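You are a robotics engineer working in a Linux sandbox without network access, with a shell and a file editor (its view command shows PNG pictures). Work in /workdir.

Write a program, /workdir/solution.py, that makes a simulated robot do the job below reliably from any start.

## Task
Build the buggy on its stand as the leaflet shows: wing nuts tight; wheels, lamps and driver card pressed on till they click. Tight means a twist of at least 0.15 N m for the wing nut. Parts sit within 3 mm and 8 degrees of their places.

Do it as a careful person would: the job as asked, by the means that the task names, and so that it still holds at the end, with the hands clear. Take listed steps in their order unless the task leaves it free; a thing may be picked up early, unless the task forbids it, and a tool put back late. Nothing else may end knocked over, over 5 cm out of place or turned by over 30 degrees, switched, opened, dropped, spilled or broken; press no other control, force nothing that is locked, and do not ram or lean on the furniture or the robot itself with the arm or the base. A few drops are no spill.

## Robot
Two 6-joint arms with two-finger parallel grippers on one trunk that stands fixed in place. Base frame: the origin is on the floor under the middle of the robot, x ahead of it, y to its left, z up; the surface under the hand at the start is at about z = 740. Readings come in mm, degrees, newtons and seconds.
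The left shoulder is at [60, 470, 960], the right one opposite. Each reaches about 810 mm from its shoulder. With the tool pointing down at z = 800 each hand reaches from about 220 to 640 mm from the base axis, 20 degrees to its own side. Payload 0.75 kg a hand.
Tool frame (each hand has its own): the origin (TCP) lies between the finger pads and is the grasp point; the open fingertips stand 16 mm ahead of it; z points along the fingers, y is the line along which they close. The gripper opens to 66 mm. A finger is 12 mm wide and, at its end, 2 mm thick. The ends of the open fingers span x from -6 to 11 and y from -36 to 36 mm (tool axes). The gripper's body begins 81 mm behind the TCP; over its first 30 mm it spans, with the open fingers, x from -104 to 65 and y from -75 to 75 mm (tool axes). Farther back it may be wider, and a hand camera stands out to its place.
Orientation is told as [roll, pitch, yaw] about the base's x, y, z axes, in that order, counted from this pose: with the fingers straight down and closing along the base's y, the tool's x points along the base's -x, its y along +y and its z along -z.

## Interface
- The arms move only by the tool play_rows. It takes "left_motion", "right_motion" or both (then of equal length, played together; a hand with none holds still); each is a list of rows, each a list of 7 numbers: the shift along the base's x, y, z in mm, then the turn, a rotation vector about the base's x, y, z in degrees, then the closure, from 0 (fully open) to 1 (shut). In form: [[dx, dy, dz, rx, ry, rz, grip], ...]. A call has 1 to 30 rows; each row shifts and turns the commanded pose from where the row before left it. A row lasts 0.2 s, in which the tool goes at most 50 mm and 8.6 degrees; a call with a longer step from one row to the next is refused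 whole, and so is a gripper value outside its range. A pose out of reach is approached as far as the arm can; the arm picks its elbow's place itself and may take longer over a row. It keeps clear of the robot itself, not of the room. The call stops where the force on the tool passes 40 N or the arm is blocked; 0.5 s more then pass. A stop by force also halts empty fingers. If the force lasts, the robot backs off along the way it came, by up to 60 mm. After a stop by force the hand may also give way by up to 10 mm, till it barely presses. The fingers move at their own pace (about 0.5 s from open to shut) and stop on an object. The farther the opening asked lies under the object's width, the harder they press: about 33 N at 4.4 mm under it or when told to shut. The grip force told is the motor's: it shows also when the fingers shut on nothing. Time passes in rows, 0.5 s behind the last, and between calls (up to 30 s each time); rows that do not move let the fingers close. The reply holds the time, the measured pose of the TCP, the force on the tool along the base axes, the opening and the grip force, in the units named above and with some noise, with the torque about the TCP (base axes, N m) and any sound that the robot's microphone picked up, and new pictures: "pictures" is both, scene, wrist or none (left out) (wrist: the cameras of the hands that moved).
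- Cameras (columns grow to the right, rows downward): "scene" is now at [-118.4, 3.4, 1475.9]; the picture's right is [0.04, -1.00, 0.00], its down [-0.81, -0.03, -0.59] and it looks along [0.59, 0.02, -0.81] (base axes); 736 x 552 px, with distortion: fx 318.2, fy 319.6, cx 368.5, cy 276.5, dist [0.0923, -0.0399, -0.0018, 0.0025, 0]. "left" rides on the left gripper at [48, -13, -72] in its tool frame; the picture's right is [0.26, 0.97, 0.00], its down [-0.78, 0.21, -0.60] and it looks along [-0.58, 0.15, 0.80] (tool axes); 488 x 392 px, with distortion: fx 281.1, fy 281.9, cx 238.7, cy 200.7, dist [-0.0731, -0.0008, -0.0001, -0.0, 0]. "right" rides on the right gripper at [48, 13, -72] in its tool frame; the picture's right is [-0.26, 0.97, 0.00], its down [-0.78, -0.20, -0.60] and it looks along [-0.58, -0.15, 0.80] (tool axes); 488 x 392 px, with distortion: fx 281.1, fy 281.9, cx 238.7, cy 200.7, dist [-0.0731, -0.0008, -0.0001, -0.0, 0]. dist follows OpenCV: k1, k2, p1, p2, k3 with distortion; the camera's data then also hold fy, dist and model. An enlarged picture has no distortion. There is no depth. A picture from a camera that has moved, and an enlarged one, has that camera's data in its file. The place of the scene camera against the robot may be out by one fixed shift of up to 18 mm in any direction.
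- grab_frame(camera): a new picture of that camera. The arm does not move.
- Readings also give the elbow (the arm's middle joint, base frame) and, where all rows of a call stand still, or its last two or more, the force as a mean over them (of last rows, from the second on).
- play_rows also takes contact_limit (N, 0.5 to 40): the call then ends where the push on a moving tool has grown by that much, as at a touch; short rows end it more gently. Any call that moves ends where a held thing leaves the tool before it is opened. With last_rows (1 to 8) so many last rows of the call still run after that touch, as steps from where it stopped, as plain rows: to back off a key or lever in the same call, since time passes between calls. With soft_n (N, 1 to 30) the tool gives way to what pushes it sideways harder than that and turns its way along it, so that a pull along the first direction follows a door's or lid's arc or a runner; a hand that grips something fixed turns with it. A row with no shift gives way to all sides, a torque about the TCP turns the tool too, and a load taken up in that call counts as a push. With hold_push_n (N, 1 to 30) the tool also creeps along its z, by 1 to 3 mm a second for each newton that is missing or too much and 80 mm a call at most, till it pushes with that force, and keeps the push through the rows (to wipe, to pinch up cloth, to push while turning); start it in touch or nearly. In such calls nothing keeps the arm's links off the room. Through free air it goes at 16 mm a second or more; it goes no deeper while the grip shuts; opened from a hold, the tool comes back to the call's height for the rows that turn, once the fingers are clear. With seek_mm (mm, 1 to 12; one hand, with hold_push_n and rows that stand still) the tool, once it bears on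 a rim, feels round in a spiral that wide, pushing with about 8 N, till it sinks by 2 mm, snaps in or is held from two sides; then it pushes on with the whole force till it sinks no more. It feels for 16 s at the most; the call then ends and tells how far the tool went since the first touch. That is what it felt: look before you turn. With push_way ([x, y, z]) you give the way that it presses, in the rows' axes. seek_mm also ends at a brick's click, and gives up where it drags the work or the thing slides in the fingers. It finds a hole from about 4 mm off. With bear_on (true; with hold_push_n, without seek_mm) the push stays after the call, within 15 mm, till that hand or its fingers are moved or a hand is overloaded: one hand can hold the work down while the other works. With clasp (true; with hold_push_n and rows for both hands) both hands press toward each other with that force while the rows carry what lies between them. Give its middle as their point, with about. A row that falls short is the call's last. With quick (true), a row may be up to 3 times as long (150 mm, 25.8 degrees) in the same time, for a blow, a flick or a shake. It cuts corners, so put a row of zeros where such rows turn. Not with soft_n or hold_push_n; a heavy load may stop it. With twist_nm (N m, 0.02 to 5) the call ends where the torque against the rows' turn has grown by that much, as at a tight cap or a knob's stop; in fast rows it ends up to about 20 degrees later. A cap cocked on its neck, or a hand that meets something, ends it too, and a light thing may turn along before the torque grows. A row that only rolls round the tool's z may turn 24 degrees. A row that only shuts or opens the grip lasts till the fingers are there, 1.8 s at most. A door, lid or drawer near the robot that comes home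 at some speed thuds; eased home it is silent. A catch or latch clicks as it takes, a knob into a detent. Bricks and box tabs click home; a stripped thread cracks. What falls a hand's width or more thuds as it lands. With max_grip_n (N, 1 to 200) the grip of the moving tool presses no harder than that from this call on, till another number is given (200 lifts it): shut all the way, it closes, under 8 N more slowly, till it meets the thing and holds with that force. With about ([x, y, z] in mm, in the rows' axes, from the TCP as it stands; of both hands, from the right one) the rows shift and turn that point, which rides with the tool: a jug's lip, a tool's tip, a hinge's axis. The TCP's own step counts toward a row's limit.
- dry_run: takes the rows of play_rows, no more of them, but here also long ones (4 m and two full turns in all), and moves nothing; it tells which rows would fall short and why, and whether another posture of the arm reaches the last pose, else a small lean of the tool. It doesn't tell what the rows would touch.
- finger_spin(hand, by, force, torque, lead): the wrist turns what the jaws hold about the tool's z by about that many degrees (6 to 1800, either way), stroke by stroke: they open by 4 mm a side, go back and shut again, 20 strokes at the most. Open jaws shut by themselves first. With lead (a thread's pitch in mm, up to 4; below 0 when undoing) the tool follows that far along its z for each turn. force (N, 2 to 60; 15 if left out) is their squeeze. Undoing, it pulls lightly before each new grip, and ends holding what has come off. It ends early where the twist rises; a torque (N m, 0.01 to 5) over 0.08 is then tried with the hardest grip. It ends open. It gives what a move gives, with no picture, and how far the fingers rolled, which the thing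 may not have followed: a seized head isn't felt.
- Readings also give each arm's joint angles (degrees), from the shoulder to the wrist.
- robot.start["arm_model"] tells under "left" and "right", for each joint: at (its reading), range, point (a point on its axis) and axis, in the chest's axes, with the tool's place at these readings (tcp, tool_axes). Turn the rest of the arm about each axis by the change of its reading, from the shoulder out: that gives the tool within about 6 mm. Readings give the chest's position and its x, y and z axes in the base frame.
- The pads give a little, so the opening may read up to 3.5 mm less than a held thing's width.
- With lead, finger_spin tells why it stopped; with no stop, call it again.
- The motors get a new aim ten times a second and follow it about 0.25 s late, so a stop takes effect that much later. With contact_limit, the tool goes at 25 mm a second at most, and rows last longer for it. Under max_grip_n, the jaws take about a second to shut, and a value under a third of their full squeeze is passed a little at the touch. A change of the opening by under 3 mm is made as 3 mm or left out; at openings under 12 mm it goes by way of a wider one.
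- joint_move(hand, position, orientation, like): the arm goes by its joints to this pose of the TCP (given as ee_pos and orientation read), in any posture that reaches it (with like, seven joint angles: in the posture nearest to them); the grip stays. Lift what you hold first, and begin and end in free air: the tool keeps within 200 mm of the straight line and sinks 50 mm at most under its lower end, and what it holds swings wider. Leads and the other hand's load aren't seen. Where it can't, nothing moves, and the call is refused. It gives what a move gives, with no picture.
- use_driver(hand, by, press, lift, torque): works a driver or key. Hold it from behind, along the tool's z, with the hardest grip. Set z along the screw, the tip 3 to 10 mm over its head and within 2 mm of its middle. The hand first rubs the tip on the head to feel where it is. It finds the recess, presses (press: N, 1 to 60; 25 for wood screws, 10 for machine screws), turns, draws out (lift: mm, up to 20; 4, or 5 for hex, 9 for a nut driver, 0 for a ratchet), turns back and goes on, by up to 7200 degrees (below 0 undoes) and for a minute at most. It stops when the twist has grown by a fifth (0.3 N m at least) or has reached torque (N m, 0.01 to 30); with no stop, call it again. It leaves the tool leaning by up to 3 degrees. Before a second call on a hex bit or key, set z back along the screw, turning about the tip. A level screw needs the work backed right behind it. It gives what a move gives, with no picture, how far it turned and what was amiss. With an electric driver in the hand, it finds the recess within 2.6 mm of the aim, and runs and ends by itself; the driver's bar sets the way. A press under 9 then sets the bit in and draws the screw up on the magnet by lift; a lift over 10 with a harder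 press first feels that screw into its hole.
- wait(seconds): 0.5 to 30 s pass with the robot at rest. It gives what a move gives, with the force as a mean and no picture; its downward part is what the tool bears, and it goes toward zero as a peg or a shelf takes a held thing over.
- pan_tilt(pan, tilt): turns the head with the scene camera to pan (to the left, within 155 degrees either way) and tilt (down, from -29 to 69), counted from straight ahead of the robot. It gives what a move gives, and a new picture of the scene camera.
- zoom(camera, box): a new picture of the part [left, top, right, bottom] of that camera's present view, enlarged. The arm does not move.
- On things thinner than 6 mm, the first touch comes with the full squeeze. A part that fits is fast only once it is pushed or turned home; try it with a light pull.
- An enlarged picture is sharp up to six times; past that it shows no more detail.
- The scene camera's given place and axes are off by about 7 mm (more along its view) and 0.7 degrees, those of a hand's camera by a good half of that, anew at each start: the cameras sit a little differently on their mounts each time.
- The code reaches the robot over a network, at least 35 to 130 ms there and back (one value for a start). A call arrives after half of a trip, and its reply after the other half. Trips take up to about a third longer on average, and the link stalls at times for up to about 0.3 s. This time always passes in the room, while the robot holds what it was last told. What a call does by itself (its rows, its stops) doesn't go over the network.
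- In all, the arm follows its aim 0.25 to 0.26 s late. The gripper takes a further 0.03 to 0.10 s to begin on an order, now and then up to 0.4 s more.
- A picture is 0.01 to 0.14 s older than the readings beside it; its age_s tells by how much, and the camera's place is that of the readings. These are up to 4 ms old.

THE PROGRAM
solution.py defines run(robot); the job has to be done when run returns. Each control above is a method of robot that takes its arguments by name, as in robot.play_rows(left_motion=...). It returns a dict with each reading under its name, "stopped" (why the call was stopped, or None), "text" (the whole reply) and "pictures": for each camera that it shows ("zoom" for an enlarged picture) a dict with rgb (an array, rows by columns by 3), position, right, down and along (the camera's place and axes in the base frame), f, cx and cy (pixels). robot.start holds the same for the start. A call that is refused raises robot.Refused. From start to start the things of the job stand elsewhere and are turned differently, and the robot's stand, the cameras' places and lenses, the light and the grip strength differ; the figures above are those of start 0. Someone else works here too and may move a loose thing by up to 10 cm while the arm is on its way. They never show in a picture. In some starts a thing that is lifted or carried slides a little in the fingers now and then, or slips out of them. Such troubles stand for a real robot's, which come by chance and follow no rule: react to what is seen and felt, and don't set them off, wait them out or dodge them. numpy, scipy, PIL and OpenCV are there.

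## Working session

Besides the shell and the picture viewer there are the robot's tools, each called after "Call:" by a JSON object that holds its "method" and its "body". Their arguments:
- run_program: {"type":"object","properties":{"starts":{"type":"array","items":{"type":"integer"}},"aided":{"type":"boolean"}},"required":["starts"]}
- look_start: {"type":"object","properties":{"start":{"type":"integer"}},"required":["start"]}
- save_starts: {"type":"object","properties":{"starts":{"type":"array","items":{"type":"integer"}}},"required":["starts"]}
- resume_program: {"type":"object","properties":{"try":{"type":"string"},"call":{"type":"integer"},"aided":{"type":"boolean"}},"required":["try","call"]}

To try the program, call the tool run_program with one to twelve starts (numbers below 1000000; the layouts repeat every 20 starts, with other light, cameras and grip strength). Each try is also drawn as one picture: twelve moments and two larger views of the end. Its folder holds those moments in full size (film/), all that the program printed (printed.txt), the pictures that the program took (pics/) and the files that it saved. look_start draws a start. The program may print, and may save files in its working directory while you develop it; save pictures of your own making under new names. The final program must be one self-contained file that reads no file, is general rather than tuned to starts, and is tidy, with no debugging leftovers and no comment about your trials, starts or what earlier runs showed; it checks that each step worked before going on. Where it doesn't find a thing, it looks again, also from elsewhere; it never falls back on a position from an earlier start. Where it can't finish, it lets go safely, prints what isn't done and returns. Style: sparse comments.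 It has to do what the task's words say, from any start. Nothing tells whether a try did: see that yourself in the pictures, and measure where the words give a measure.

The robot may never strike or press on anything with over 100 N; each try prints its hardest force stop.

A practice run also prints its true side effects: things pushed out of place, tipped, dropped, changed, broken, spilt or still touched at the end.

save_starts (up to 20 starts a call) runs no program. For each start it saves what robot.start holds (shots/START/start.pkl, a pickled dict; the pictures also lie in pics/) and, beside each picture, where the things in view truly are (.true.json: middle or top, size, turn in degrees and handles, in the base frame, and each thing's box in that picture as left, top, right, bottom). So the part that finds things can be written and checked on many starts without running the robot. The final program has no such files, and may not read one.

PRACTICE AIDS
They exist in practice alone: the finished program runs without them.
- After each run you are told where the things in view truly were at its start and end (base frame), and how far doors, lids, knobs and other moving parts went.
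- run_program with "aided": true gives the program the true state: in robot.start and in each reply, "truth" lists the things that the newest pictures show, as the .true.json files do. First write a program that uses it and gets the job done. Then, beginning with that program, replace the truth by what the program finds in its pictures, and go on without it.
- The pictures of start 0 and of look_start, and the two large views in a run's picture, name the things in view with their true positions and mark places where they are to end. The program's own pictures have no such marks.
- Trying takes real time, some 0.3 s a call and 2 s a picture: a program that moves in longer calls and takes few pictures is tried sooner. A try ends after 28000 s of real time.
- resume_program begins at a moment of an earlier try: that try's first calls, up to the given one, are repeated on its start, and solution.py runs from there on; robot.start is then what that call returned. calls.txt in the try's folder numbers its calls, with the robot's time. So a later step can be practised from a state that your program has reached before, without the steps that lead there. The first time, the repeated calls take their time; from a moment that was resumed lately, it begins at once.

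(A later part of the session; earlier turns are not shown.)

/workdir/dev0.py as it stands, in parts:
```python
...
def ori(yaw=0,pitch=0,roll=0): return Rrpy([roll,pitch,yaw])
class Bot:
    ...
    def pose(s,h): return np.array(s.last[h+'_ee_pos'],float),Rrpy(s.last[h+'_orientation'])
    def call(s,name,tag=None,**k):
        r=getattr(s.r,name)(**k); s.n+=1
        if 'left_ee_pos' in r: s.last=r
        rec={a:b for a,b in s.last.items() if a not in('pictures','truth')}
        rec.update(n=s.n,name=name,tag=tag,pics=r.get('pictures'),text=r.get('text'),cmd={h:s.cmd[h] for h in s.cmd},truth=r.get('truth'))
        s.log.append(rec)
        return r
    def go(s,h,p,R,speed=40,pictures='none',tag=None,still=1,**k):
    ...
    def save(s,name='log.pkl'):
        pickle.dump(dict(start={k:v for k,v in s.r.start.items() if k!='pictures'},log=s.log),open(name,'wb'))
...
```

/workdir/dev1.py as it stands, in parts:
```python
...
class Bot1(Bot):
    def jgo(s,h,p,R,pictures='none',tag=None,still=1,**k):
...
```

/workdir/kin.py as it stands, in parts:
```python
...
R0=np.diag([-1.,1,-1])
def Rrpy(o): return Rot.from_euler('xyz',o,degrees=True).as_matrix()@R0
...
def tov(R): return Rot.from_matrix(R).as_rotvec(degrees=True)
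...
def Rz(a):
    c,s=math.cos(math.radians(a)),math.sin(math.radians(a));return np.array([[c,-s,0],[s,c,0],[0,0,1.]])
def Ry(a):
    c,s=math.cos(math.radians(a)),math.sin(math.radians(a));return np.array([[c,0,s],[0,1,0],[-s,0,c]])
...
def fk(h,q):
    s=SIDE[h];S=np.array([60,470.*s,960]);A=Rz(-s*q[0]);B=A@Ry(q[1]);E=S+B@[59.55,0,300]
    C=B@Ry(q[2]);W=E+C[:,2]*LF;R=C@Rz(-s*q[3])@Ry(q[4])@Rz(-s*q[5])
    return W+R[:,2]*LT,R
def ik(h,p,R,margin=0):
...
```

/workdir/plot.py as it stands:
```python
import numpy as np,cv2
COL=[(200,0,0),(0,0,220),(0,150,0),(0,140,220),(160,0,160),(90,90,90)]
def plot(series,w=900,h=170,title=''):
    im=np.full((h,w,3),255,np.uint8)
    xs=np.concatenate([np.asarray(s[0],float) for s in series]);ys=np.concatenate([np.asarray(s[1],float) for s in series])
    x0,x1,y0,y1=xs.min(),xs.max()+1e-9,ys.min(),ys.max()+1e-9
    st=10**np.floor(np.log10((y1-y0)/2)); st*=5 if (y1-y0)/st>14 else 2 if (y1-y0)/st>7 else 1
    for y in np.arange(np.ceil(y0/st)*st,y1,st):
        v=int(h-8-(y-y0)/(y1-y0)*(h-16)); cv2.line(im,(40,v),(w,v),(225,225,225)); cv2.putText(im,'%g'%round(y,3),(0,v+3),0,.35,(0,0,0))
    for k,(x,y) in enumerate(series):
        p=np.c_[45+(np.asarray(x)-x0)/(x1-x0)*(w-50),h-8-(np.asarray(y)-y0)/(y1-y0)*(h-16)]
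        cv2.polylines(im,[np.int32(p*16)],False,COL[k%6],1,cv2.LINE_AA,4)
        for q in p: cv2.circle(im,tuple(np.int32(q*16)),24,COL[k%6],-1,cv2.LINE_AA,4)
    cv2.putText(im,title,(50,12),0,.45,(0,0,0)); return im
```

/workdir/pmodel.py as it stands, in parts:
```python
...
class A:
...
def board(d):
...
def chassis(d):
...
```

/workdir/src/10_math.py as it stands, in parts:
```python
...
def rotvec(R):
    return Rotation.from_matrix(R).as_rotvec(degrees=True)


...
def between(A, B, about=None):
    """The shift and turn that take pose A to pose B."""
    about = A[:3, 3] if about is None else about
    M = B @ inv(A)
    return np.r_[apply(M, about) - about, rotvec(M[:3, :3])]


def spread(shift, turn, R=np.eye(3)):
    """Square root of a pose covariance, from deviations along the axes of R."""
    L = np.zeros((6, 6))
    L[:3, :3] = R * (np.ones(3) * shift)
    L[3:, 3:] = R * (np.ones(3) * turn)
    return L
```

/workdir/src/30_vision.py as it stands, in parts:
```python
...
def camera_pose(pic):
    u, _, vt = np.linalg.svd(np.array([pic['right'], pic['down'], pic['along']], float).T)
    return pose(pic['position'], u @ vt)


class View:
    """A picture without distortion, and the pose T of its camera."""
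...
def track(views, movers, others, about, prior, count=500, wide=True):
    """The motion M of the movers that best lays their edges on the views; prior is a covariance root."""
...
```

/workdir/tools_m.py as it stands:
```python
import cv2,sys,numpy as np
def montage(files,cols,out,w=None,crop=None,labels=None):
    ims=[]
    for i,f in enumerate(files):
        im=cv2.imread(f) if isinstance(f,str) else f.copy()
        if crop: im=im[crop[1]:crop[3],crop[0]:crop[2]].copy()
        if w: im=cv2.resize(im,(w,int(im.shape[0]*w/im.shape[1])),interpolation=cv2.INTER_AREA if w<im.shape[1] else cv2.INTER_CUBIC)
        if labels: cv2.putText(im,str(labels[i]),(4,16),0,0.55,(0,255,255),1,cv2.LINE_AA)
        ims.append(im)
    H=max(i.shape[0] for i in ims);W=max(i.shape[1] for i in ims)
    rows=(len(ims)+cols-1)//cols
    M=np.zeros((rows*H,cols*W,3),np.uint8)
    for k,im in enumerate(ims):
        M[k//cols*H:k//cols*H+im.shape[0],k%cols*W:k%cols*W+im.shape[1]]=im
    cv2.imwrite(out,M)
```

View /workdir/tmp/a.png

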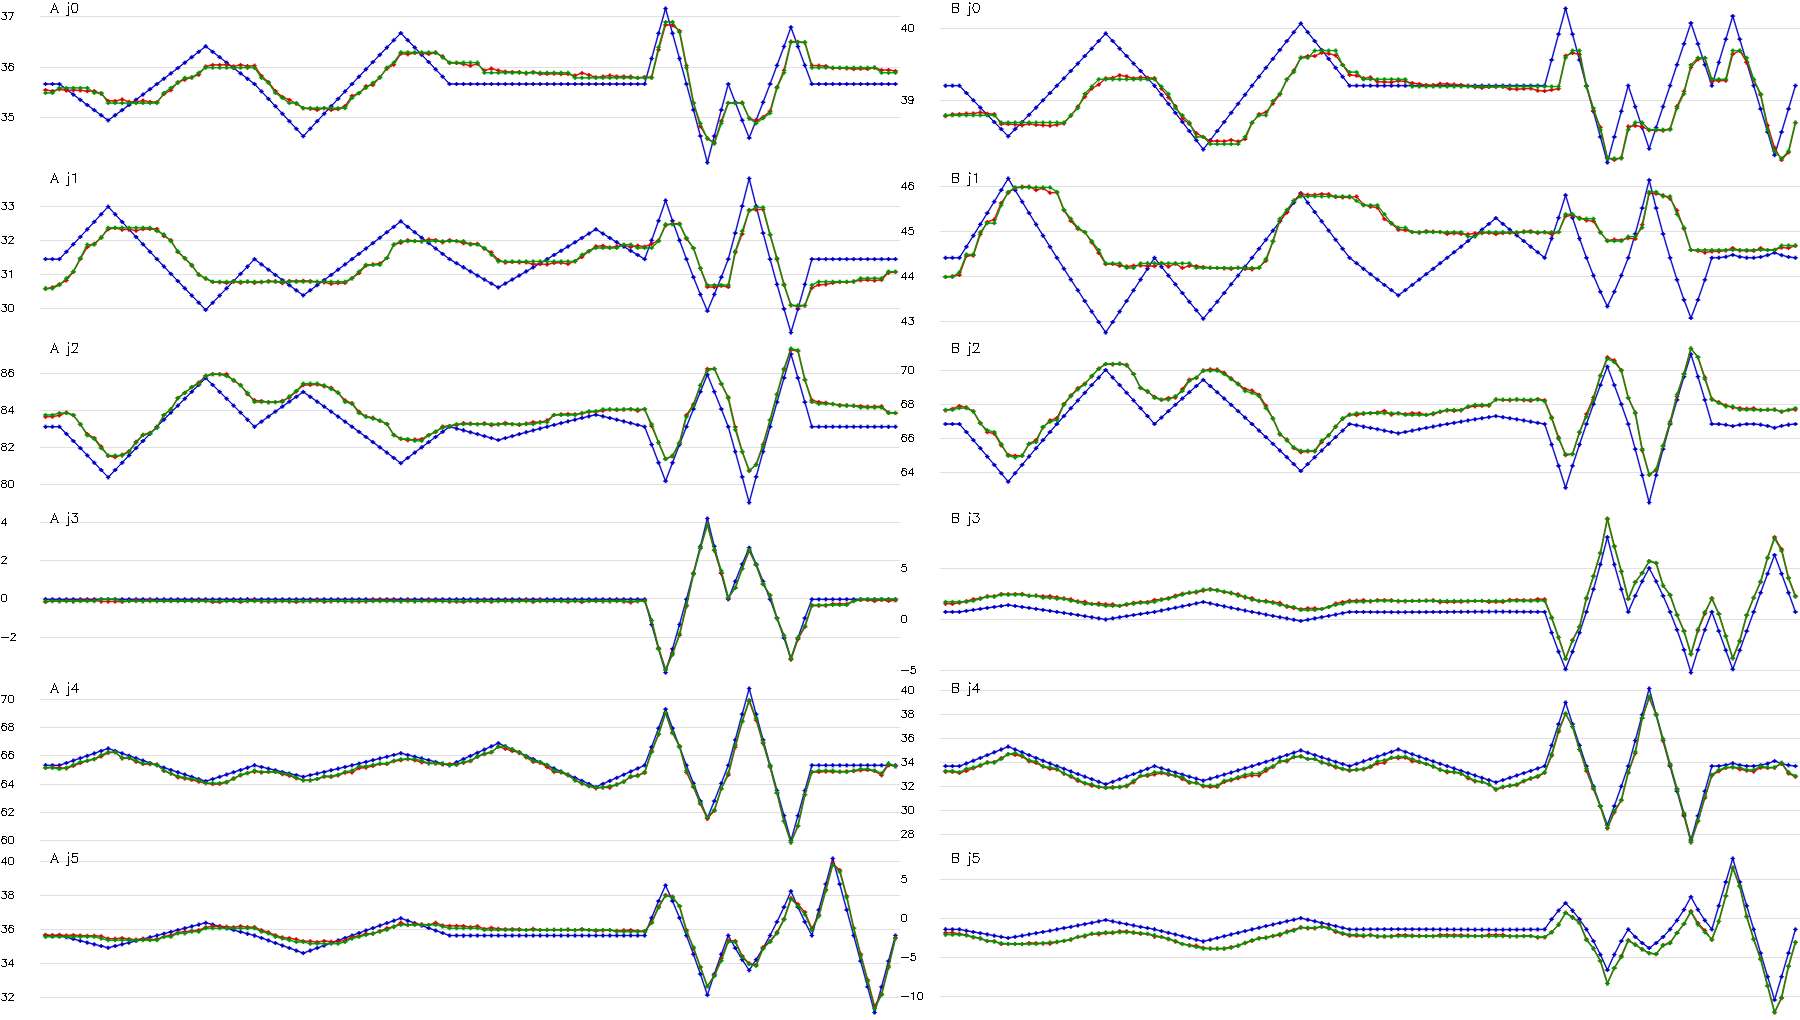

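```bash
cd /workdir && cat > t7.py <<'EOF'
from pmodel import *
import kin
from dev0 import Rrpy
d=pickle.load(open('runs/008_start2/log.pkl','rb'))
def jac(h,q):
    p,R=kin.fk(h,q);J=np.zeros((6,6))
    for j in range(6):
        p1,R1=kin.fk(h,q+np.eye(6)[j]*.01); J[:3,j]=(p1-p)/.01/RAD/1000; J[3:,j]=rotvec(R1@R.T)/.01
    return J
h='left'
for nm in 'AB':
  L=[r for r in d['log'] if r['tag'] and r['tag'][0]==nm]
  q=np.array([kin.ik(h,vec(*r[h+'_ee_pos']),Rrpy(r[h+'_orientation'])) for r in L]);qc=np.array([kin.ik(h,*r['cmd'][h]) for r in L])
  tau=np.array([jac(h,a).T@np.r_[r[h+'_contact_force'],r[h+'_moment']] for a,r in zip(q,L)])
  for j in range(6):
    e=(q-qc)[:,j]*RAD; k=np.polyfit(e,tau[:,j],1); print(nm,j,'kp %.1f tau0 %.2f e0 %.2f res %.3f range'%(k[0],k[1],-k[1]/k[0]/RAD,np.std(tau[:,j]-np.polyval(k,e))),np.percentile(tau[:,j],[3,97]))
P,TC,cams=pickle.load(open('tmp/fit1.pkl','rb'))
TB=pose((465,150,749)); BO=[(board(P),np.eye(4)),(chassis(P),TC)]
for r in d['log']:
    if r['pics'] and 'left' in r['pics'] and r['tag'][0] in 'AB':
        p=r['pics']['left']; T0=inv(TB)@camera_pose(p); v=View(p,T0.copy())
        f=track([v],BO,[],T0[:3,3],spread(4,2)); v.T=inv(f.M)@v.T
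        f=track([v],BO,[],v.T[:3,3],spread(2,1),wide=False,count=1500); v.T=inv(f.M)@v.T
        tcp=vec(*r['left_ee_pos'])-TB[:3,3]
        print(r['tag'],round(f.quality,2),between(T0,v.T,tcp),p.get('age_s'))
EOF
python3 t7.py
```

```text
A 0 kp 49.5 tau0 -0.01 e0 0.01 res 0.263 range [-0.52  0.71]
A 1 kp -2.9 tau0 0.24 e0 4.64 res 0.889 range [-1.53  1.72]
A 2 kp 299.3 tau0 -3.84 e0 0.73 res 1.093 range [-3.4   3.66]
A 3 kp -16.5 tau0 0.02 e0 0.06 res 0.181 range [-0.27  0.33]
A 4 kp -256.5 tau0 -1.35 e0 -0.30 res 1.475 range [-2.48  2.25]
A 5 kp 15.8 tau0 -0.02 e0 0.08 res 0.040 range [-0.14  0.14]
B 0 kp 92.0 tau0 0.42 e0 -0.26 res 0.405 range [-0.92  1.14]
B 1 kp 36.4 tau0 0.11 e0 -0.17 res 1.168 range [-1.95  2.66]
B 2 kp 269.9 tau0 -4.62 e0 0.98 res 1.335 range [-3.14  3.79]
B 3 kp -8.0 tau0 0.20 e0 1.45 res 0.127 range [-0.19  0.24]
B 4 kp -164.8 tau0 -1.45 e0 -0.50 res 1.383 range [-2.15  2.37]
B 5 kp 5.6 tau0 0.12 e0 -1.27 res 0.047 range [-0.09  0.09]
Aarr 0.57 [-0.42 -2.41 -1.45 -2.    0.03  2.17] 0.024
As0 0.57 [-0.69 -2.37 -1.6  -1.98 -0.02  2.16] 0.02
As0 0.56 [-0.54 -2.42 -1.57 -1.97 -0.03  2.18] 0.036
As0 0.54 [-0.46 -2.45 -1.39 -1.96 -0.01  2.2 ] 0.049
As0 0.55 [-0.48 -2.47 -1.36 -1.97  0.01  2.17] 0.031
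As1 0.55 [-0.31 -2.38 -1.49 -1.96 -0.    2.19] 0.034
As1 0.56 [-0.23 -2.49 -1.51 -1.97 -0.01  2.19] 0.04
As1 0.55 [-0.57 -2.68 -1.47 -1.99  0.04  2.17] 0.02
As1 0.55 [-0.56 -2.57 -1.46 -1.98  0.01  2.18] 0.046
As2 0.55 [-0.52 -2.3  -1.74 -1.99 -0.01  2.16] 0.039
As2 0.56 [-0.36 -2.49 -1.62 -2.    0.03  2.17] 0.046
As2 0.57 [-0.17 -2.41 -1.59 -1.98  0.01  2.2 ] 0.029
As2 0.56 [-0.57 -2.4  -1.63 -1.96 -0.01  2.19] 0.042
Ar0 0.54 [-0.66 -2.18 -1.91 -2.02 -0.02  2.12] 0.04
Ar0 0.57 [-0.15 -2.46 -1.   -1.84 -0.01  2.27] 0.037
Ar1 0.55 [-0.66 -2.74 -1.59 -1.88 -0.1   2.26] 0.046
Ar1 0.56 [-0.17 -2.12 -1.48 -2.09  0.06  2.19] 0.045
Ar2 0.53 [-0.48 -2.47 -1.5  -2.    0.01  2.19] 0.032
Ar2 0.56 [-0.41 -2.63 -1.7  -1.95  0.03  2.19] 0.041
Barr 0.72 [ 2.79 -2.38  2.41 -2.46  0.6   1.84] 0.042
Bs0 0.7 [ 2.54 -2.53  2.55 -2.43  0.59  1.88] 0.031
Bs0 0.65 [ 2.67 -2.37  2.55 -2.38  0.64  1.97] 0.037
Bs0 0.65 [ 2.14 -2.49  2.2  -2.36  0.48  2.03] 0.043
Bs0 0.67 [ 2.68 -2.27  2.52 -2.42  0.68  1.9 ] 0.026
Bs1 0.65 [ 2.47 -2.35  2.33 -2.37  0.52  2.  ] 0.022
Bs1 0.66 [ 2.64 -2.54  2.37 -2.41  0.63  1.9 ] 0.032
Bs1 0.69 [ 2.89 -2.33  2.64 -2.46  0.67  1.88] 0.038
Bs1 0.65 [ 2.49 -2.6   2.62 -2.39  0.62  1.94] 0.021
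Bs2 0.65 [ 2.63 -2.39  2.39 -2.38  0.68  1.92] 0.037
Bs2 0.67 [ 2.69 -2.36  2.31 -2.43  0.65  1.88] 0.037
Bs2 0.66 [ 2.95 -2.35  2.39 -2.43  0.68  1.9 ] 0.021
Bs2 0.65 [ 2.57 -2.43  2.37 -2.39  0.61  1.93] 0.027
Br0 0.66 [ 2.18 -2.65  2.04 -2.51  0.6   1.82] 0.035
Br0 0.65 [ 2.84 -2.16  2.68 -2.26  0.52  2.08] 0.021
Br1 0.65 [ 2.49 -2.61  2.31 -2.31  0.64  1.94] 0.04
Br1 0.64 [ 2.67 -2.51  2.75 -2.52  0.78  1.78] 0.041
Br2 0.75 [ 2.93 -2.11  2.   -2.55  0.67  1.85] 0.05
Br2 0.65 [ 2.54 -2.34  2.58 -2.2   0.65  2.13] 0.05
```

```bash
cd /workdir
cat > dev2.py <<'EOF'
from dev1 import *
class Bot2(Bot1):
    def jmove(s,h,p,R,tag=None):
        o=Rot.from_matrix(R@R0).as_euler('xyz',degrees=True)
        s.cmd[h]=(np.array(p,float),R)
        return s.call('joint_move',tag=tag,hand=h,position=list(map(float,p)),orientation=list(map(float,o)))
    def q(s,h): return ik(h,*s.pose(h))
    def qc(s,h): return ik(h,*s.cmd[h])
    def qrows(s,h,Q,tag=None,pictures='none',**k):
        P=[s.cmd[h]]+[fk(h,q) for q in Q]
        rows=[[*(P[i+1][0]-P[i][0]),*tov(P[i+1][1]@P[i][1].T),s.g[h]] for i in range(len(Q))]
        s.cmd[h]=P[-1]; q0=s.q(h)
        r=s.call('play_rows',tag=tag,pictures=pictures,**{h+'_motion':rows},**k); s.log[-1].update(Q=np.array(Q),q0=q0,q1=s.q(h))
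        return r
EOF
cat > solution.py <<'EOF'
import sys,os; sys.path.insert(0,'/workdir')
from dev2 import *
def run(robot):
    b=Bot2(robot); h='left'; rng=np.random.default_rng(1)
    try:
        b.jgo('right',[300,-300,1000],ori())
        r=b.jmove(h,[520,110,900],Rz(-10)@Rz(-38)@Ry(-25)@Rz(38)@R0,tag='jm'); print(r['text'])
        q0=b.qc(h); A=np.array([1,2,1.6,1,1,1.])
        def degauss(q,tag):
            return b.qrows(h,[q+A*a for a in (1,1,-.8,-.8,.6,.6,-.45,-.45,.3,.3,-.2,-.2,0)],tag=tag)
        degauss(q0,'dg'); bias=b.q(h)-q0
        for k in range(8):
            degauss(q0+rng.uniform(-.5,.5,6),'dg')
        for k in range(8):
            q=q0+rng.uniform(-.3,.3,6); a=np.array([1.5,3,-2.5,1.5,1.5,1.5])
            b.qrows(h,[q-a*f for f in(.5,1,1,1,.5,0)],tag='uni')
        degauss(q0,'dg')
        for k in range(60):
            q=b.q(h); sg=np.where(np.abs(q-bias-q0)>1,-np.sign(q-bias-q0),rng.choice([-1,1],6))
            amp=sg*(np.array([.25,.6,.4,.05,.05,.15])+rng.uniform(0,1,6)*np.array([.7,1.1,1,.6,.6,.8]))
            if k>=30: amp[1:3]=0
            c=q-bias; rest=c+np.sign(amp)*np.maximum(0,np.abs(amp)-[.4,.85,.6,.15,.2,.35])
            b.qrows(h,[c+amp,c+amp,rest],tag='pulse')
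        b.g[h]=1
        p=np.array([400,230,775.]); R=ori()
        b.jgo(h,[400,230,900],R); b.jgo(h,p+[0,0,10],R,tag='press',pictures='wrist')
        for k in range(9):
            p=p-[0,0,5]; r=b.go(h,p,R,tag='press',pictures='wrist' if k%2==0 else 'none',still=2)
            if r['stopped'] or r['left_contact_force'][2]>25: break
        b.go(h,[400,230,850],R,tag='up',pictures='wrist')
        r=b.go(h,[400,230,750],R,speed=4,tag='touch',contact_limit=4,still=0,pictures='wrist'); print(r['text'])
        r=b.call('play_rows',left_motion=[[0,0,0,0,0,0,1]]*10,hold_push_n=10,tag='push',pictures='wrist'); print(r['text'])
        r=b.call('play_rows',left_motion=[[0,0,10,0,0,0,1]]*3,tag='after',pictures='wrist'); print(r['text'])
    finally: b.save()
EOF
```

```text
(no output)
```

Call:
{"method": "run_program", "body": {"starts": [2]}}

```text
start 2: the program crashed; ended at 4 s after 3 calls; force stops 0; side effects: none; picture: runs/009_start2/film.png
truly, at the start (base frame, mm): yellow drive motor middle [405.0, 382.0, 760.0], turned 0.0 degrees; yellow drive motor middle [535.0, 382.0, 760.0], turned 180.0 degrees; yellow drive motor middle [405.0, -82.0, 760.0], turned 0.0 degrees; yellow drive motor middle [535.0, -82.0, 760.0], turned -180.0 degrees; teal clamp bar middle [457.0, 490.0, 760.0], turned -90.0 degrees; teal clamp bar middle [509.0, 490.0, 760.0], turned -90.0 degrees; grey bumper middle [532.0, 563.0, 755.0], turned 169.0 degrees; block battery middle [372.0, -243.0, 773.0], turned -16.0 degrees; flag mast middle [580.0, -203.0, 801.0], turned -90.0 degrees; red wheel middle [363.0, 284.0, 775.0], turned 0.0 degrees; red wheel middle [453.0, 284.0, 775.0], turned -180.0 degrees; red wheel middle [363.0, 16.0, 775.0],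 turned 0.0 degrees; red wheel middle [453.0, 16.0, 775.0], turned 180.0 degrees; wing nut middle [349.0, 529.0, 755.0], turned 32.0 degrees; amber lamp middle [314.0, 92.0, 756.0], turned -125.0 degrees; wing nut middle [539.0, 429.0, 755.0], turned 113.0 degrees
truly, at the end (base frame, mm): yellow drive motor middle [405.0, 382.0, 760.0], turned 0.0 degrees; yellow drive motor middle [535.0, 382.0, 760.0], turned 180.0 degrees; yellow drive motor middle [405.0, -82.0, 760.0], turned 0.0 degrees; yellow drive motor middle [535.0, -82.0, 760.0], turned -180.0 degrees; teal clamp bar middle [457.0, 490.0, 760.0], turned -90.0 degrees; teal clamp bar middle [509.0, 490.0, 760.0], turned -90.0 degrees; grey bumper middle [532.0, 563.0, 755.0], turned 169.0 degrees; block battery middle [372.0, -243.0, 773.0], turned -16.0 degrees; flag mast middle [580.0, -203.0, 801.0], turned -90.0 degrees; red wheel middle [363.0, 284.0, 775.0], turned 0.0 degrees; red wheel middle [453.0, 284.0, 775.0], turned -180.0 degrees; red wheel middle [363.0, 16.0, 775.0], turned 0.0 degrees; red wheel middle [453.0, 16.0, 775.0], turned 180.0 degrees; wing nut middle [349.0, 529.0, 755.0], turned 32.0 degrees; amber lamp middle [314.0, 92.0, 756.0], turned -125.0 degrees; wing nut middle [539.0, 429.0, 755.0], turned 113.0 degrees
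time: 3.6
left_ee_pos: [515.5, 115.8, 887.7]
left_orientation: [-14.9, -17.7, -7.3]
left_contact_force: [-10.3, 8.2, 0.2]
left_moment: [0.09, 0.07, 0.0]
left_grip_width: 66.0
left_grip_force: 0.0
left_joint angles: [36.2, 34.4, 0.0, 75.5, 6.5, 47.8, 23.2]
left_elbow: [236.0, 341.0, 1173.9]
right_ee_pos: [297.6, -301.1, 1003.7]
right_orientation: [0.4, 0.0, 0.3]
right_contact_force: [5.1, 5.3, 2.0]
right_moment: [-0.06, 0.09, -0.09]
right_grip_width: 66.0
right_grip_force: 0.0
right_joint angles: [35.2, -11.7, 0.0, 113.7, 0.4, 77.8, 34.7]
right_elbow: [57.9, -470.9, 1266.2]
chest position: [0.0, 0.0, 959.9]
chest axes: [[1.0, 0.0, 0.0], [0.0, 1.0, 0.0], [0.0, 0.0, 1.0]]
head pan, tilt: [9.8, 44.8]
Traceback (most recent call last):
  File "solution.py", line 11, in run
    degauss(q0,'dg'); bias=b.q(h)-q0
    ~~~~~~~^^^^^^^^^
  File "solution.py", line 10, in degauss
    return b.qrows(h,[q+A*a for a in (1,1,-.8,-.8,.6,.6,-.45,-.45,.3,.3,-.2,-.2,0)],tag=tag)
           ~~~~~~~^^^^^^^^^^^^^^^^^^^^^^^^^^^^^^^^^^^^^^^^^^^^^^^^^^^^^^^^^^^^^^^^^^^^^^^^^^
  File "/workdir/dev2.py", line 13, in qrows
    r=s.call('play_rows',tag=tag,pictures=pictures,**{h+'_motion':rows},**k); s.log[-1].update(Q=np.array(Q),q0=q0,q1=s.q(h))
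  File "/workdir/dev0.py", line 14, in call
    r=getattr(s.r,name)(**k); s.n+=1
Refused: row 3 steps farther than a row can; nothing moved
```

```bash
cd /workdir && sed -i 's/(1,1,-.8,-.8,.6,.6,-.45,-.45,.3,.3,-.2,-.2,0)\],tag=tag)/(1,1,-.8,-.8,.6,.6,-.45,-.45,.3,.3,-.2,-.2,0)],tag=tag,quick=True)/; s/A=np.array(\[1,2,1.6,1,1,1.\])/A=np.array([1,2,-1.6,1,1,1.])/' solution.py
```

```text
(no output)
```

Call:
{"method": "run_program", "body": {"starts": [2]}}

```text
start 2: the program ran to its end; ended at 138 s after 90 calls; force stops 0; side effects: none; picture: runs/010_start2/film.png
truly, at the start (base frame, mm): yellow drive motor middle [405.0, 382.0, 760.0], turned 0.0 degrees; yellow drive motor middle [535.0, 382.0, 760.0], turned 180.0 degrees; yellow drive motor middle [405.0, -82.0, 760.0], turned 0.0 degrees; yellow drive motor middle [535.0, -82.0, 760.0], turned -180.0 degrees; teal clamp bar middle [457.0, 490.0, 760.0], turned -90.0 degrees; teal clamp bar middle [509.0, 490.0, 760.0], turned -90.0 degrees; grey bumper middle [532.0, 563.0, 755.0], turned 169.0 degrees; block battery middle [372.0, -243.0, 773.0], turned -16.0 degrees; flag mast middle [580.0, -203.0, 801.0], turned -90.0 degrees; red wheel middle [363.0, 284.0, 775.0], turned 0.0 degrees; red wheel middle [453.0, 284.0, 775.0], turned -180.0 degrees; red wheel middle [363.0, 16.0, 775.0], turned 0.0 degrees; red wheel middle [453.0, 16.0, 775.0], turned 180.0 degrees; wing nut middle [349.0, 529.0, 755.0], turned 32.0 degrees; amber lamp middle [314.0, 92.0, 756.0], turned -125.0 degrees; wing nut middle [539.0, 429.0, 755.0], turned 113.0 degrees
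truly, at the end (base frame, mm): yellow drive motor middle [406.0, 382.0, 760.0], turned 0.0 degrees; yellow drive motor middle [535.0, 382.0, 760.0], turned 180.0 degrees; yellow drive motor middle [406.0, -82.0, 760.0], turned 0.0 degrees; yellow drive motor middle [535.0, -82.0, 760.0], turned 180.0 degrees; teal clamp bar middle [457.0, 490.0, 760.0], turned -90.0 degrees; teal clamp bar middle [509.0, 490.0, 760.0], turned -90.0 degrees; grey bumper middle [532.0, 563.0, 755.0], turned 169.0 degrees; block battery middle [372.0, -243.0, 773.0], turned -16.0 degrees; flag mast middle [580.0, -203.0, 801.0], turned -90.0 degrees; red wheel middle [364.0, 284.0, 775.0], turned 0.0 degrees; red wheel middle [454.0, 284.0, 775.0], turned 180.0 degrees; red wheel middle [364.0, 16.0, 775.0], turned 0.0 degrees; red wheel middle [454.0, 16.0, 775.0], turned -180.0 degrees; wing nut middle [349.0, 529.0, 755.0], turned 32.0 degrees; amber lamp middle [315.0, 92.0, 756.0], turned -125.0 degrees; wing nut middle [539.0, 429.0, 755.0], turned 113.0 degrees
.2, -0.3]
left_contact_force: [3.2, -1.8, 0.2]
left_moment: [0.01, -0.01, -0.02]
left_grip_width: 0.0
left_grip_force: 25.5
left_joint angles: [35.0, 32.1, 0.0, 104.7, 0.1, 43.5, 34.6]
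left_elbow: [232.2, 348.9, 1182.0]
right_ee_pos: [296.7, -303.5, 1004.2]
right_orientation: [0.6, -0.1, 0.2]
right_contact_force: [-0.5, -0.4, -0.1]
right_moment: [0.0, -0.02, 0.02]
right_grip_width: 66.0
right_grip_force: 0.0
right_joint angles: [34.8, -12.3, 0.0, 114.1, 0.5, 77.7, 34.5]
right_elbow: [55.1, -473.0, 1266.0]
left joints allow a turn about the tool's z of: [210.0, -140.0]
chest position: [-0.1, 0.0, 959.9]
chest axes: [[1.0, 0.0, 0.0001], [0.0, 1.0, 0.0], [-0.0001, 0.0, 1.0]]
head pan, tilt: [9.8, 44.8]
stopped in row 23 (left hand): the force on the tool changed by as much as was asked; the commanded pose now lies on the row's line, as far along as the tool got
time: 137.1
left_ee_pos: [400.5, 231.0, 763.8]
left_orientation: [-0.2, -0.1, -0.3]
left_contact_force: [-7.5, 5.8, 14.4]
left_mean force: [-4.97, 3.46, 11.87]
left_moment: [-0.02, 0.14, 0.04]
left_grip_width: 0.0
left_grip_force: 26.1
left_joint angles: [35.0, 32.1, 0.0, 104.7, 0.1, 43.0, 34.6]
left_elbow: [232.2, 348.9, 1182.0]
right_ee_pos: [296.7, -303.5, 1004.2]
right_orientation: [0.6, -0.1, 0.2]
right_contact_force: [-0.3, 0.7, 0.0]
right_mean force: [0.22, 0.31, -0.05]
right_moment: [0.0, -0.02, -0.01]
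right_grip_width: 66.0
right_grip_force: 0.0
right_joint angles: [34.8, -12.3, 0.0, 114.1, 0.5, 77.7, 34.5]
right_elbow: [55.1, -473.0, 1266.0]
left joints allow a turn about the tool's z of: [210.0, -140.0]
chest position: [-0.2, 0.0, 959.9]
chest axes: [[1.0, 0.0, 0.0002], [0.0, 1.0, 0.0], [-0.0002, 0.0, 1.0]]
head pan, tilt: [9.8, 44.8]
time: 138.3
left_ee_pos: [395.7, 233.9, 777.9]
left_orientation: [0.7, 1.2, -0.3]
left_contact_force: [0.1, 0.2, -5.5]
left_moment: [-0.07, -0.03, 0.04]
left_grip_width: 0.0
left_grip_force: 25.5
left_joint angles: [35.1, 30.2, 0.0, 104.6, 0.2, 46.6, 34.6]
left_elbow: [226.0, 354.0, 1189.0]
right_ee_pos: [296.7, -303.5, 1004.2]
right_orientation: [0.6, -0.1, 0.2]
right_contact_force: [0.4, 0.0, -0.3]
right_moment: [0.01, -0.02, 0.0]
right_grip_width: 66.0
right_grip_force: 0.0
right_joint angles: [34.8, -12.3, 0.0, 114.1, 0.5, 77.7, 34.5]
right_elbow: [55.1, -473.0, 1266.0]
left joints allow a turn about the tool's z of: [210.0, -140.0]
chest position: [0.0, 0.0, 959.9]
chest axes: [[1.0, 0.0, 0.0], [0.0, 1.0, 0.0], [0.0, 0.0, 1.0]]
head pan, tilt: [9.8, 44.8]
```

```bash
cd /workdir && cat > t8.py <<'EOF'
from pmodel import *
import kin
from dev0 import Rrpy
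from plot import plot
d=pickle.load(open('runs/010_start2/log.pkl','rb'));L=d['log']
for t in('dg','uni'):
    E=np.array([r['q1']-r['Q'][-1] for r in L if r['tag']==t]); print(t,E.mean(0),E.std(0))
    E=np.array([kin.fk('left',r['q1'])[0]-kin.fk('left',r['Q'][-1])[0] for r in L if r['tag']==t]); print(E.mean(0),E.std(0))
bias=[r['q1']-r['Q'][-1] for r in L if r['tag']=='dg'][0]
Pp=[r for r in L if r['tag']=='pulse']
a=np.array([r['Q'][0]+bias-r['q0'] for r in Pp]);dq=np.array([r['q1']-r['q0'] for r in Pp])
ims=[]
for j in range(6):
    s=[]
    for sl in(slice(0,30),slice(30,60)):
        o=np.argsort(a[sl,j]); s.append((a[sl][o,j],dq[sl][o,j]))
    ims.append(plot(s,600,330,'j%d amp %.2f..%.2f'%(j,a[:,j].min(),a[:,j].max())))
montage(ims,3,'tmp/a.png')
P,TC,cams=pickle.load(open('tmp/fit1.pkl','rb'))
TB=pose((465,150,749)); BO=[(board(P),np.eye(4)),(chassis(P),TC)]
for r in L:
    if r['tag'] in('press','up','touch','push','after'):
        s=''
        if r['pics']:
            p=r['pics']['left']; T0=inv(TB)@camera_pose(p); v=View(p,T0.copy())
            f=track([v],BO,[],T0[:3,3],spread(4,2)); v.T=inv(f.M)@v.T
            f=track([v],BO,[],v.T[:3,3],spread(2,1),wide=False,count=1500); v.T=inv(f.M)@v.T
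            s=(round(f.quality,2),between(T0,v.T,vec(*r['left_ee_pos'])-TB[:3,3]))
        print(r['tag'],r['time'],r['cmd']['left'][0][2],r['left_ee_pos'],r['left_contact_force'],s)
EOF
python3 t8.py
```

```text
dg [-0.01  1.17  0.66 -0.2   0.11  0.07] [0.14 0.15 0.3  0.15 0.23 0.18]
[ -3.72   3.41 -16.22] [1.16 1.02 1.42]
uni [-0.32  0.52  1.06 -0.08 -0.04 -0.55] [0.1  0.12 0.18 0.13 0.2  0.14]
[ -2.48   6.08 -11.97] [0.85 0.33 0.37]
press 123.4 785.0 [399.4, 231.7, 784.2] [2.2, -0.5, 2.4] (0.2, array([-0.35, -2.48, -2.58, -1.69,  0.12,  2.49]))
press 124.6 770.0 [399.7, 231.8, 767.5] [1.1, -0.8, 3.7] (0.19, array([-0.34, -2.51, -2.6 , -1.6 ,  0.1 ,  2.55]))
press 125.8 765.0 [399.4, 231.8, 764.0] [1.4, -0.6, 8.6] 
press 126.9 760.0 [399.6, 231.9, 764.0] [-1.1, 1.8, 17.2] (0.19, array([-0.5 , -2.71, -2.57, -1.61,  0.14,  2.55]))
press 128.1 755.0 [399.7, 231.9, 763.9] [-4.0, 5.4, 27.2] 
up 129.5 850.0 [392.4, 235.5, 834.3] [-0.4, 0.4, -5.2] (0.27, array([-0.93, -2.3 , -1.96, -1.84, -0.06,  2.39]))
touch 134.6 750.0 [399.4, 232.2, 764.0] [3.2, -1.8, 0.2] (0.19, array([-0.73, -2.61, -2.43, -1.58, -0.01,  2.57]))
push 137.1 750.0 [400.5, 231.0, 763.8] [-7.5, 5.8, 14.4] (0.19, array([-0.63, -2.63, -2.59, -1.64,  0.08,  2.54]))
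after 138.3 750.0 [395.7, 233.9, 777.9] [0.1, 0.2, -5.5] (0.18, array([-0.44, -2.3 , -2.83, -1.64,  0.08,  2.53]))
```

View /workdir/tmp/a.png

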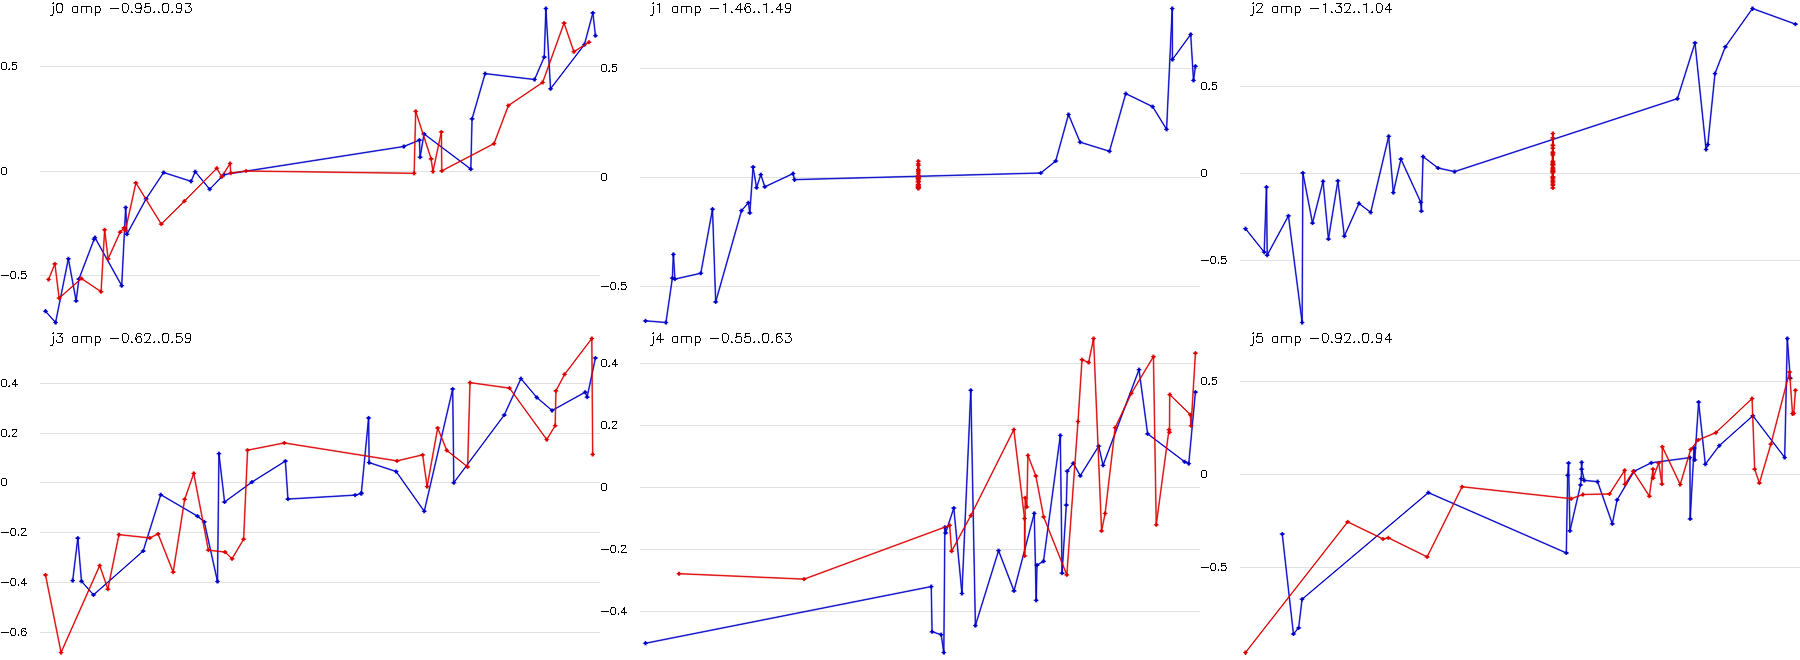

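```bash
cd /workdir && cat > t9.py <<'EOF'
from pmodel import *
import kin
from dev0 import Rrpy
from plot import plot
d=pickle.load(open('runs/010_start2/log.pkl','rb'));L=d['log']
for k in('right_ee_pos','right_orientation','right_joint angles','right_contact_force','right_moment','right_grip_width'):
    a=np.array([r[k] for r in L[60:85]]); print(k,np.diff(a,axis=0).std(0)*100/1.414)
print(L[-1]['pics']['left']['position'],L[-1]['pics']['left']['right'],{k:v for k,v in L[-1]['pics']['left'].items() if k!='rgb'})
def jac(h,q):
    p,R=kin.fk(h,q);J=np.zeros((6,6))
    for j in range(6):
        p1,R1=kin.fk(h,q+np.eye(6)[j]*.01); J[:3,j]=(p1-p)/.01; J[3:,j]=rotvec(R1@R.T)/.01
    return J
def est(r,h='left'):
    q=np.array(r[h+'_joint angles'])[kin.USED]; p,R=kin.fk(h,q); J=jac(h,q)
    e=np.r_[vec(*r[h+'_ee_pos'])-p,rotvec(Rrpy(r[h+'_orientation'])@R.T)]
    W=1/np.r_[[.1]*3,[.1]*3]; A=J*W[:,None]
    return q+np.linalg.solve(A.T@A+np.eye(6)/.035**2,A.T@(e*W)),e
print('fk resid',np.array([est(r)[1] for r in L[5:70]]).mean(0),np.array([est(r)[1] for r in L[5:70]]).std(0))
for i,r in enumerate(L):
    if i: r['q1']=est(r)[0]; r['q0']=est(L[i-1])[0]
for t in('dg','uni'):
    E=np.array([r['q1']-r['Q'][-1] for r in L if r['tag']==t]); print(t,E.mean(0),E.std(0))
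    if t=='uni': print(E)
bias=np.mean([r['q1']-r['Q'][-1] for r in L if r['tag']=='dg'],0)
Pp=[r for r in L if r['tag']=='pulse']
a=np.array([r['Q'][0]+bias-r['q0'] for r in Pp]);dq=np.array([r['q1']-r['q0'] for r in Pp])
ims=[]
for j in range(6):
    s=[]
    for sl in(slice(0,30),slice(30,60)):
        o=np.argsort(a[sl,j]); s.append((a[sl][o,j],dq[sl][o,j]))
    ims.append(plot(s,600,330,'j%d amp %.2f..%.2f'%(j,a[:,j].min(),a[:,j].max())))
montage(ims,3,'tmp/a.png')
EOF
python3 t9.py
```

```text
right_ee_pos [0.   1.41 1.95]
right_orientation [0. 0. 0.]
right_joint angles [0. 0. 0. 0. 0. 0. 0.]
right_contact_force [53.   45.65 54.3 ]
right_moment [2.45 1.94 2.09]
right_grip_width 0.0
[348.6 220.3 851.6] [-0.25  0.97  0.02] {'position': array([348.6, 220.3, 851.6]), 'right': array([-0.25,  0.97,  0.02]), 'down': array([0.79, 0.19, 0.58]), 'along': array([ 0.56,  0.16, -0.81]), 'f': 281.1, 'cx': 238.7, 'cy': 200.7, 'fy': 281.9, 'dist': array([-0.07, -0.  , -0.  , -0.  ,  0.  ]), 'model': 'radial', 'age_s': 0.047}
fk resid [ 0.06  0.   -0.03 -0.02 -0.02  0.05] [0.24 0.29 0.38 0.05 0.05 0.05]
dg [-0.02  1.16  0.66 -0.16  0.13  0.01] [0.13 0.15 0.27 0.16 0.21 0.16]
uni [-0.32  0.53  1.04 -0.07  0.   -0.6 ] [0.1  0.12 0.19 0.13 0.23 0.16]
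[[-0.2   0.42  1.2  -0.14 -0.12 -0.38]
 [-0.28  0.56  0.88 -0.17  0.26 -0.48]
 [-0.41  0.67  0.96 -0.09 -0.19 -0.77]
 [-0.44  0.55  1.01  0.15 -0.01 -0.79]
 [-0.45  0.69  0.85  0.02 -0.01 -0.55]
 [-0.36  0.58  0.83  0.09  0.42 -0.83]
 [-0.19  0.32  1.41 -0.27 -0.34 -0.59]
 [-0.23  0.46  1.15 -0.16  0.01 -0.45]]
```

View /workdir/tmp/a.png

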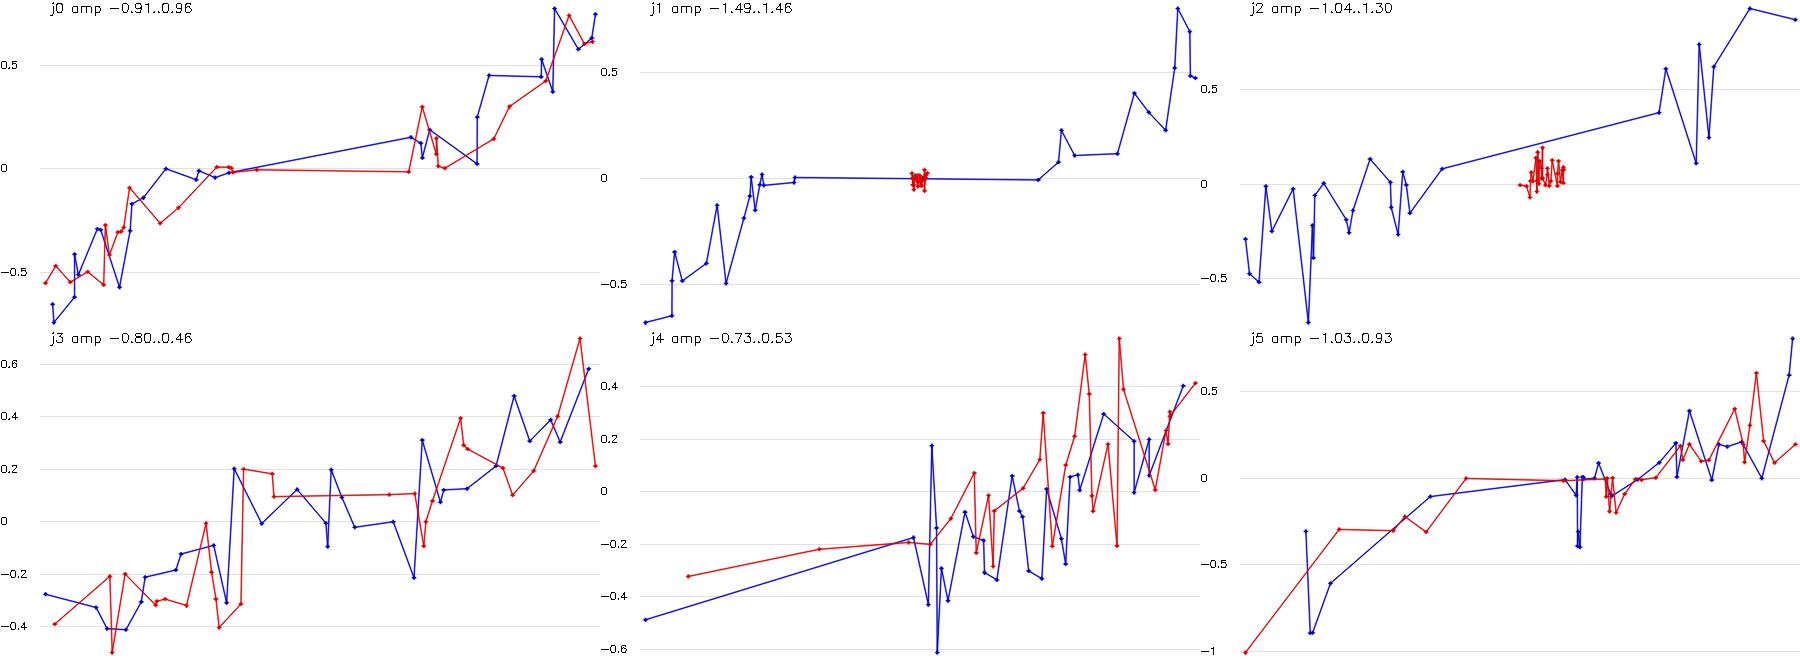

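View /workdir/tmp/a.png

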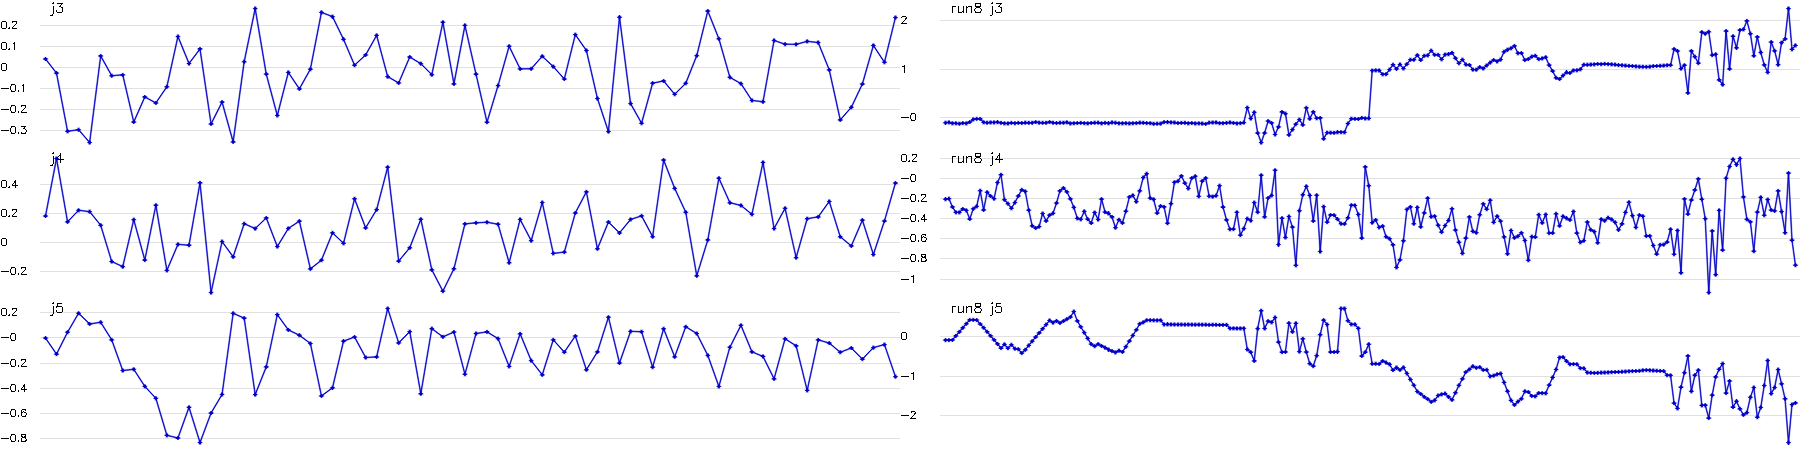

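```bash
cd /workdir && cat > solution.py <<'EOF'
import sys,os; sys.path.insert(0,'/workdir')
from dev2 import *
def run(robot):
    b=Bot2(robot); h='left'; rng=np.random.default_rng(1)
    try:
        r=b.jmove(h,[500,130,900],Rz(-10)@Rz(-38)@Ry(-25)@Rz(38)@R0,tag='jm')
        q0=b.qc(h); A=np.array([1,2,-1.6,1,1,1.]); E=np.eye(6)
        b.qrows(h,[q0+A*a for a in (1,1,-.8,-.8,.6,.6,-.45,-.45,.3,.3,-.2,-.2,0)],tag='dg',quick=True)
        for k in range(1,26): b.qrows(h,[q0+E[4]*k*.05],tag='a')
        for k in range(1,20): b.qrows(h,[q0+E[4]*1.25+E[3]*k*.06],tag='b')
        for k in range(4): b.qrows(h,[q0-E[4]*2,q0-E[4]*2,q0],tag='c')
        for k in range(10): q=q0+E[4]*k*.07; b.qrows(h,[q-E[4]*2,q-E[4]*2,q],tag='d')
        for k in range(10): q=q0+E[4]*k*.07; b.qrows(h,[q-E[4]*1.5,q-E[4]*1.5,q-E[4]*1.1,q-E[4]*.7,q-E[4]*.3,q],tag='e')
        for k in range(1,26): b.qrows(h,[q0+E[4]*.63+E[1]*(.6+k*.05)],tag='f')
        for k in range(1,20): b.qrows(h,[q0+E[4]*.63+E[1]*(1.4)+E[0]*(.2+k*.04)],tag='g')
    finally: b.save()
EOF
cat > est.py <<'EOF'
from lib import *
import kin
from dev0 import Rrpy
def jac(h,q):
    p,R=kin.fk(h,q);J=np.zeros((6,6))
    for j in range(6):
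        p1,R1=kin.fk(h,q+np.eye(6)[j]*.01); J[:3,j]=(p1-p)/.01; J[3:,j]=rotvec(R1@R.T)/.01
    return J
def est(r,h='left'):
    q=np.array(r[h+'_joint angles'])[kin.USED]; p,R=kin.fk(h,q); J=jac(h,q)
    e=np.r_[vec(*r[h+'_ee_pos'])-p,rotvec(Rrpy(r[h+'_orientation'])@R.T)]
    W=1/np.r_[[.06]*3,[.04]*3]; A=J*W[:,None]
    return q+np.linalg.solve(A.T@A+np.eye(6)/.035**2,A.T@(e*W)),e
EOF
```

```text
(no output)
```

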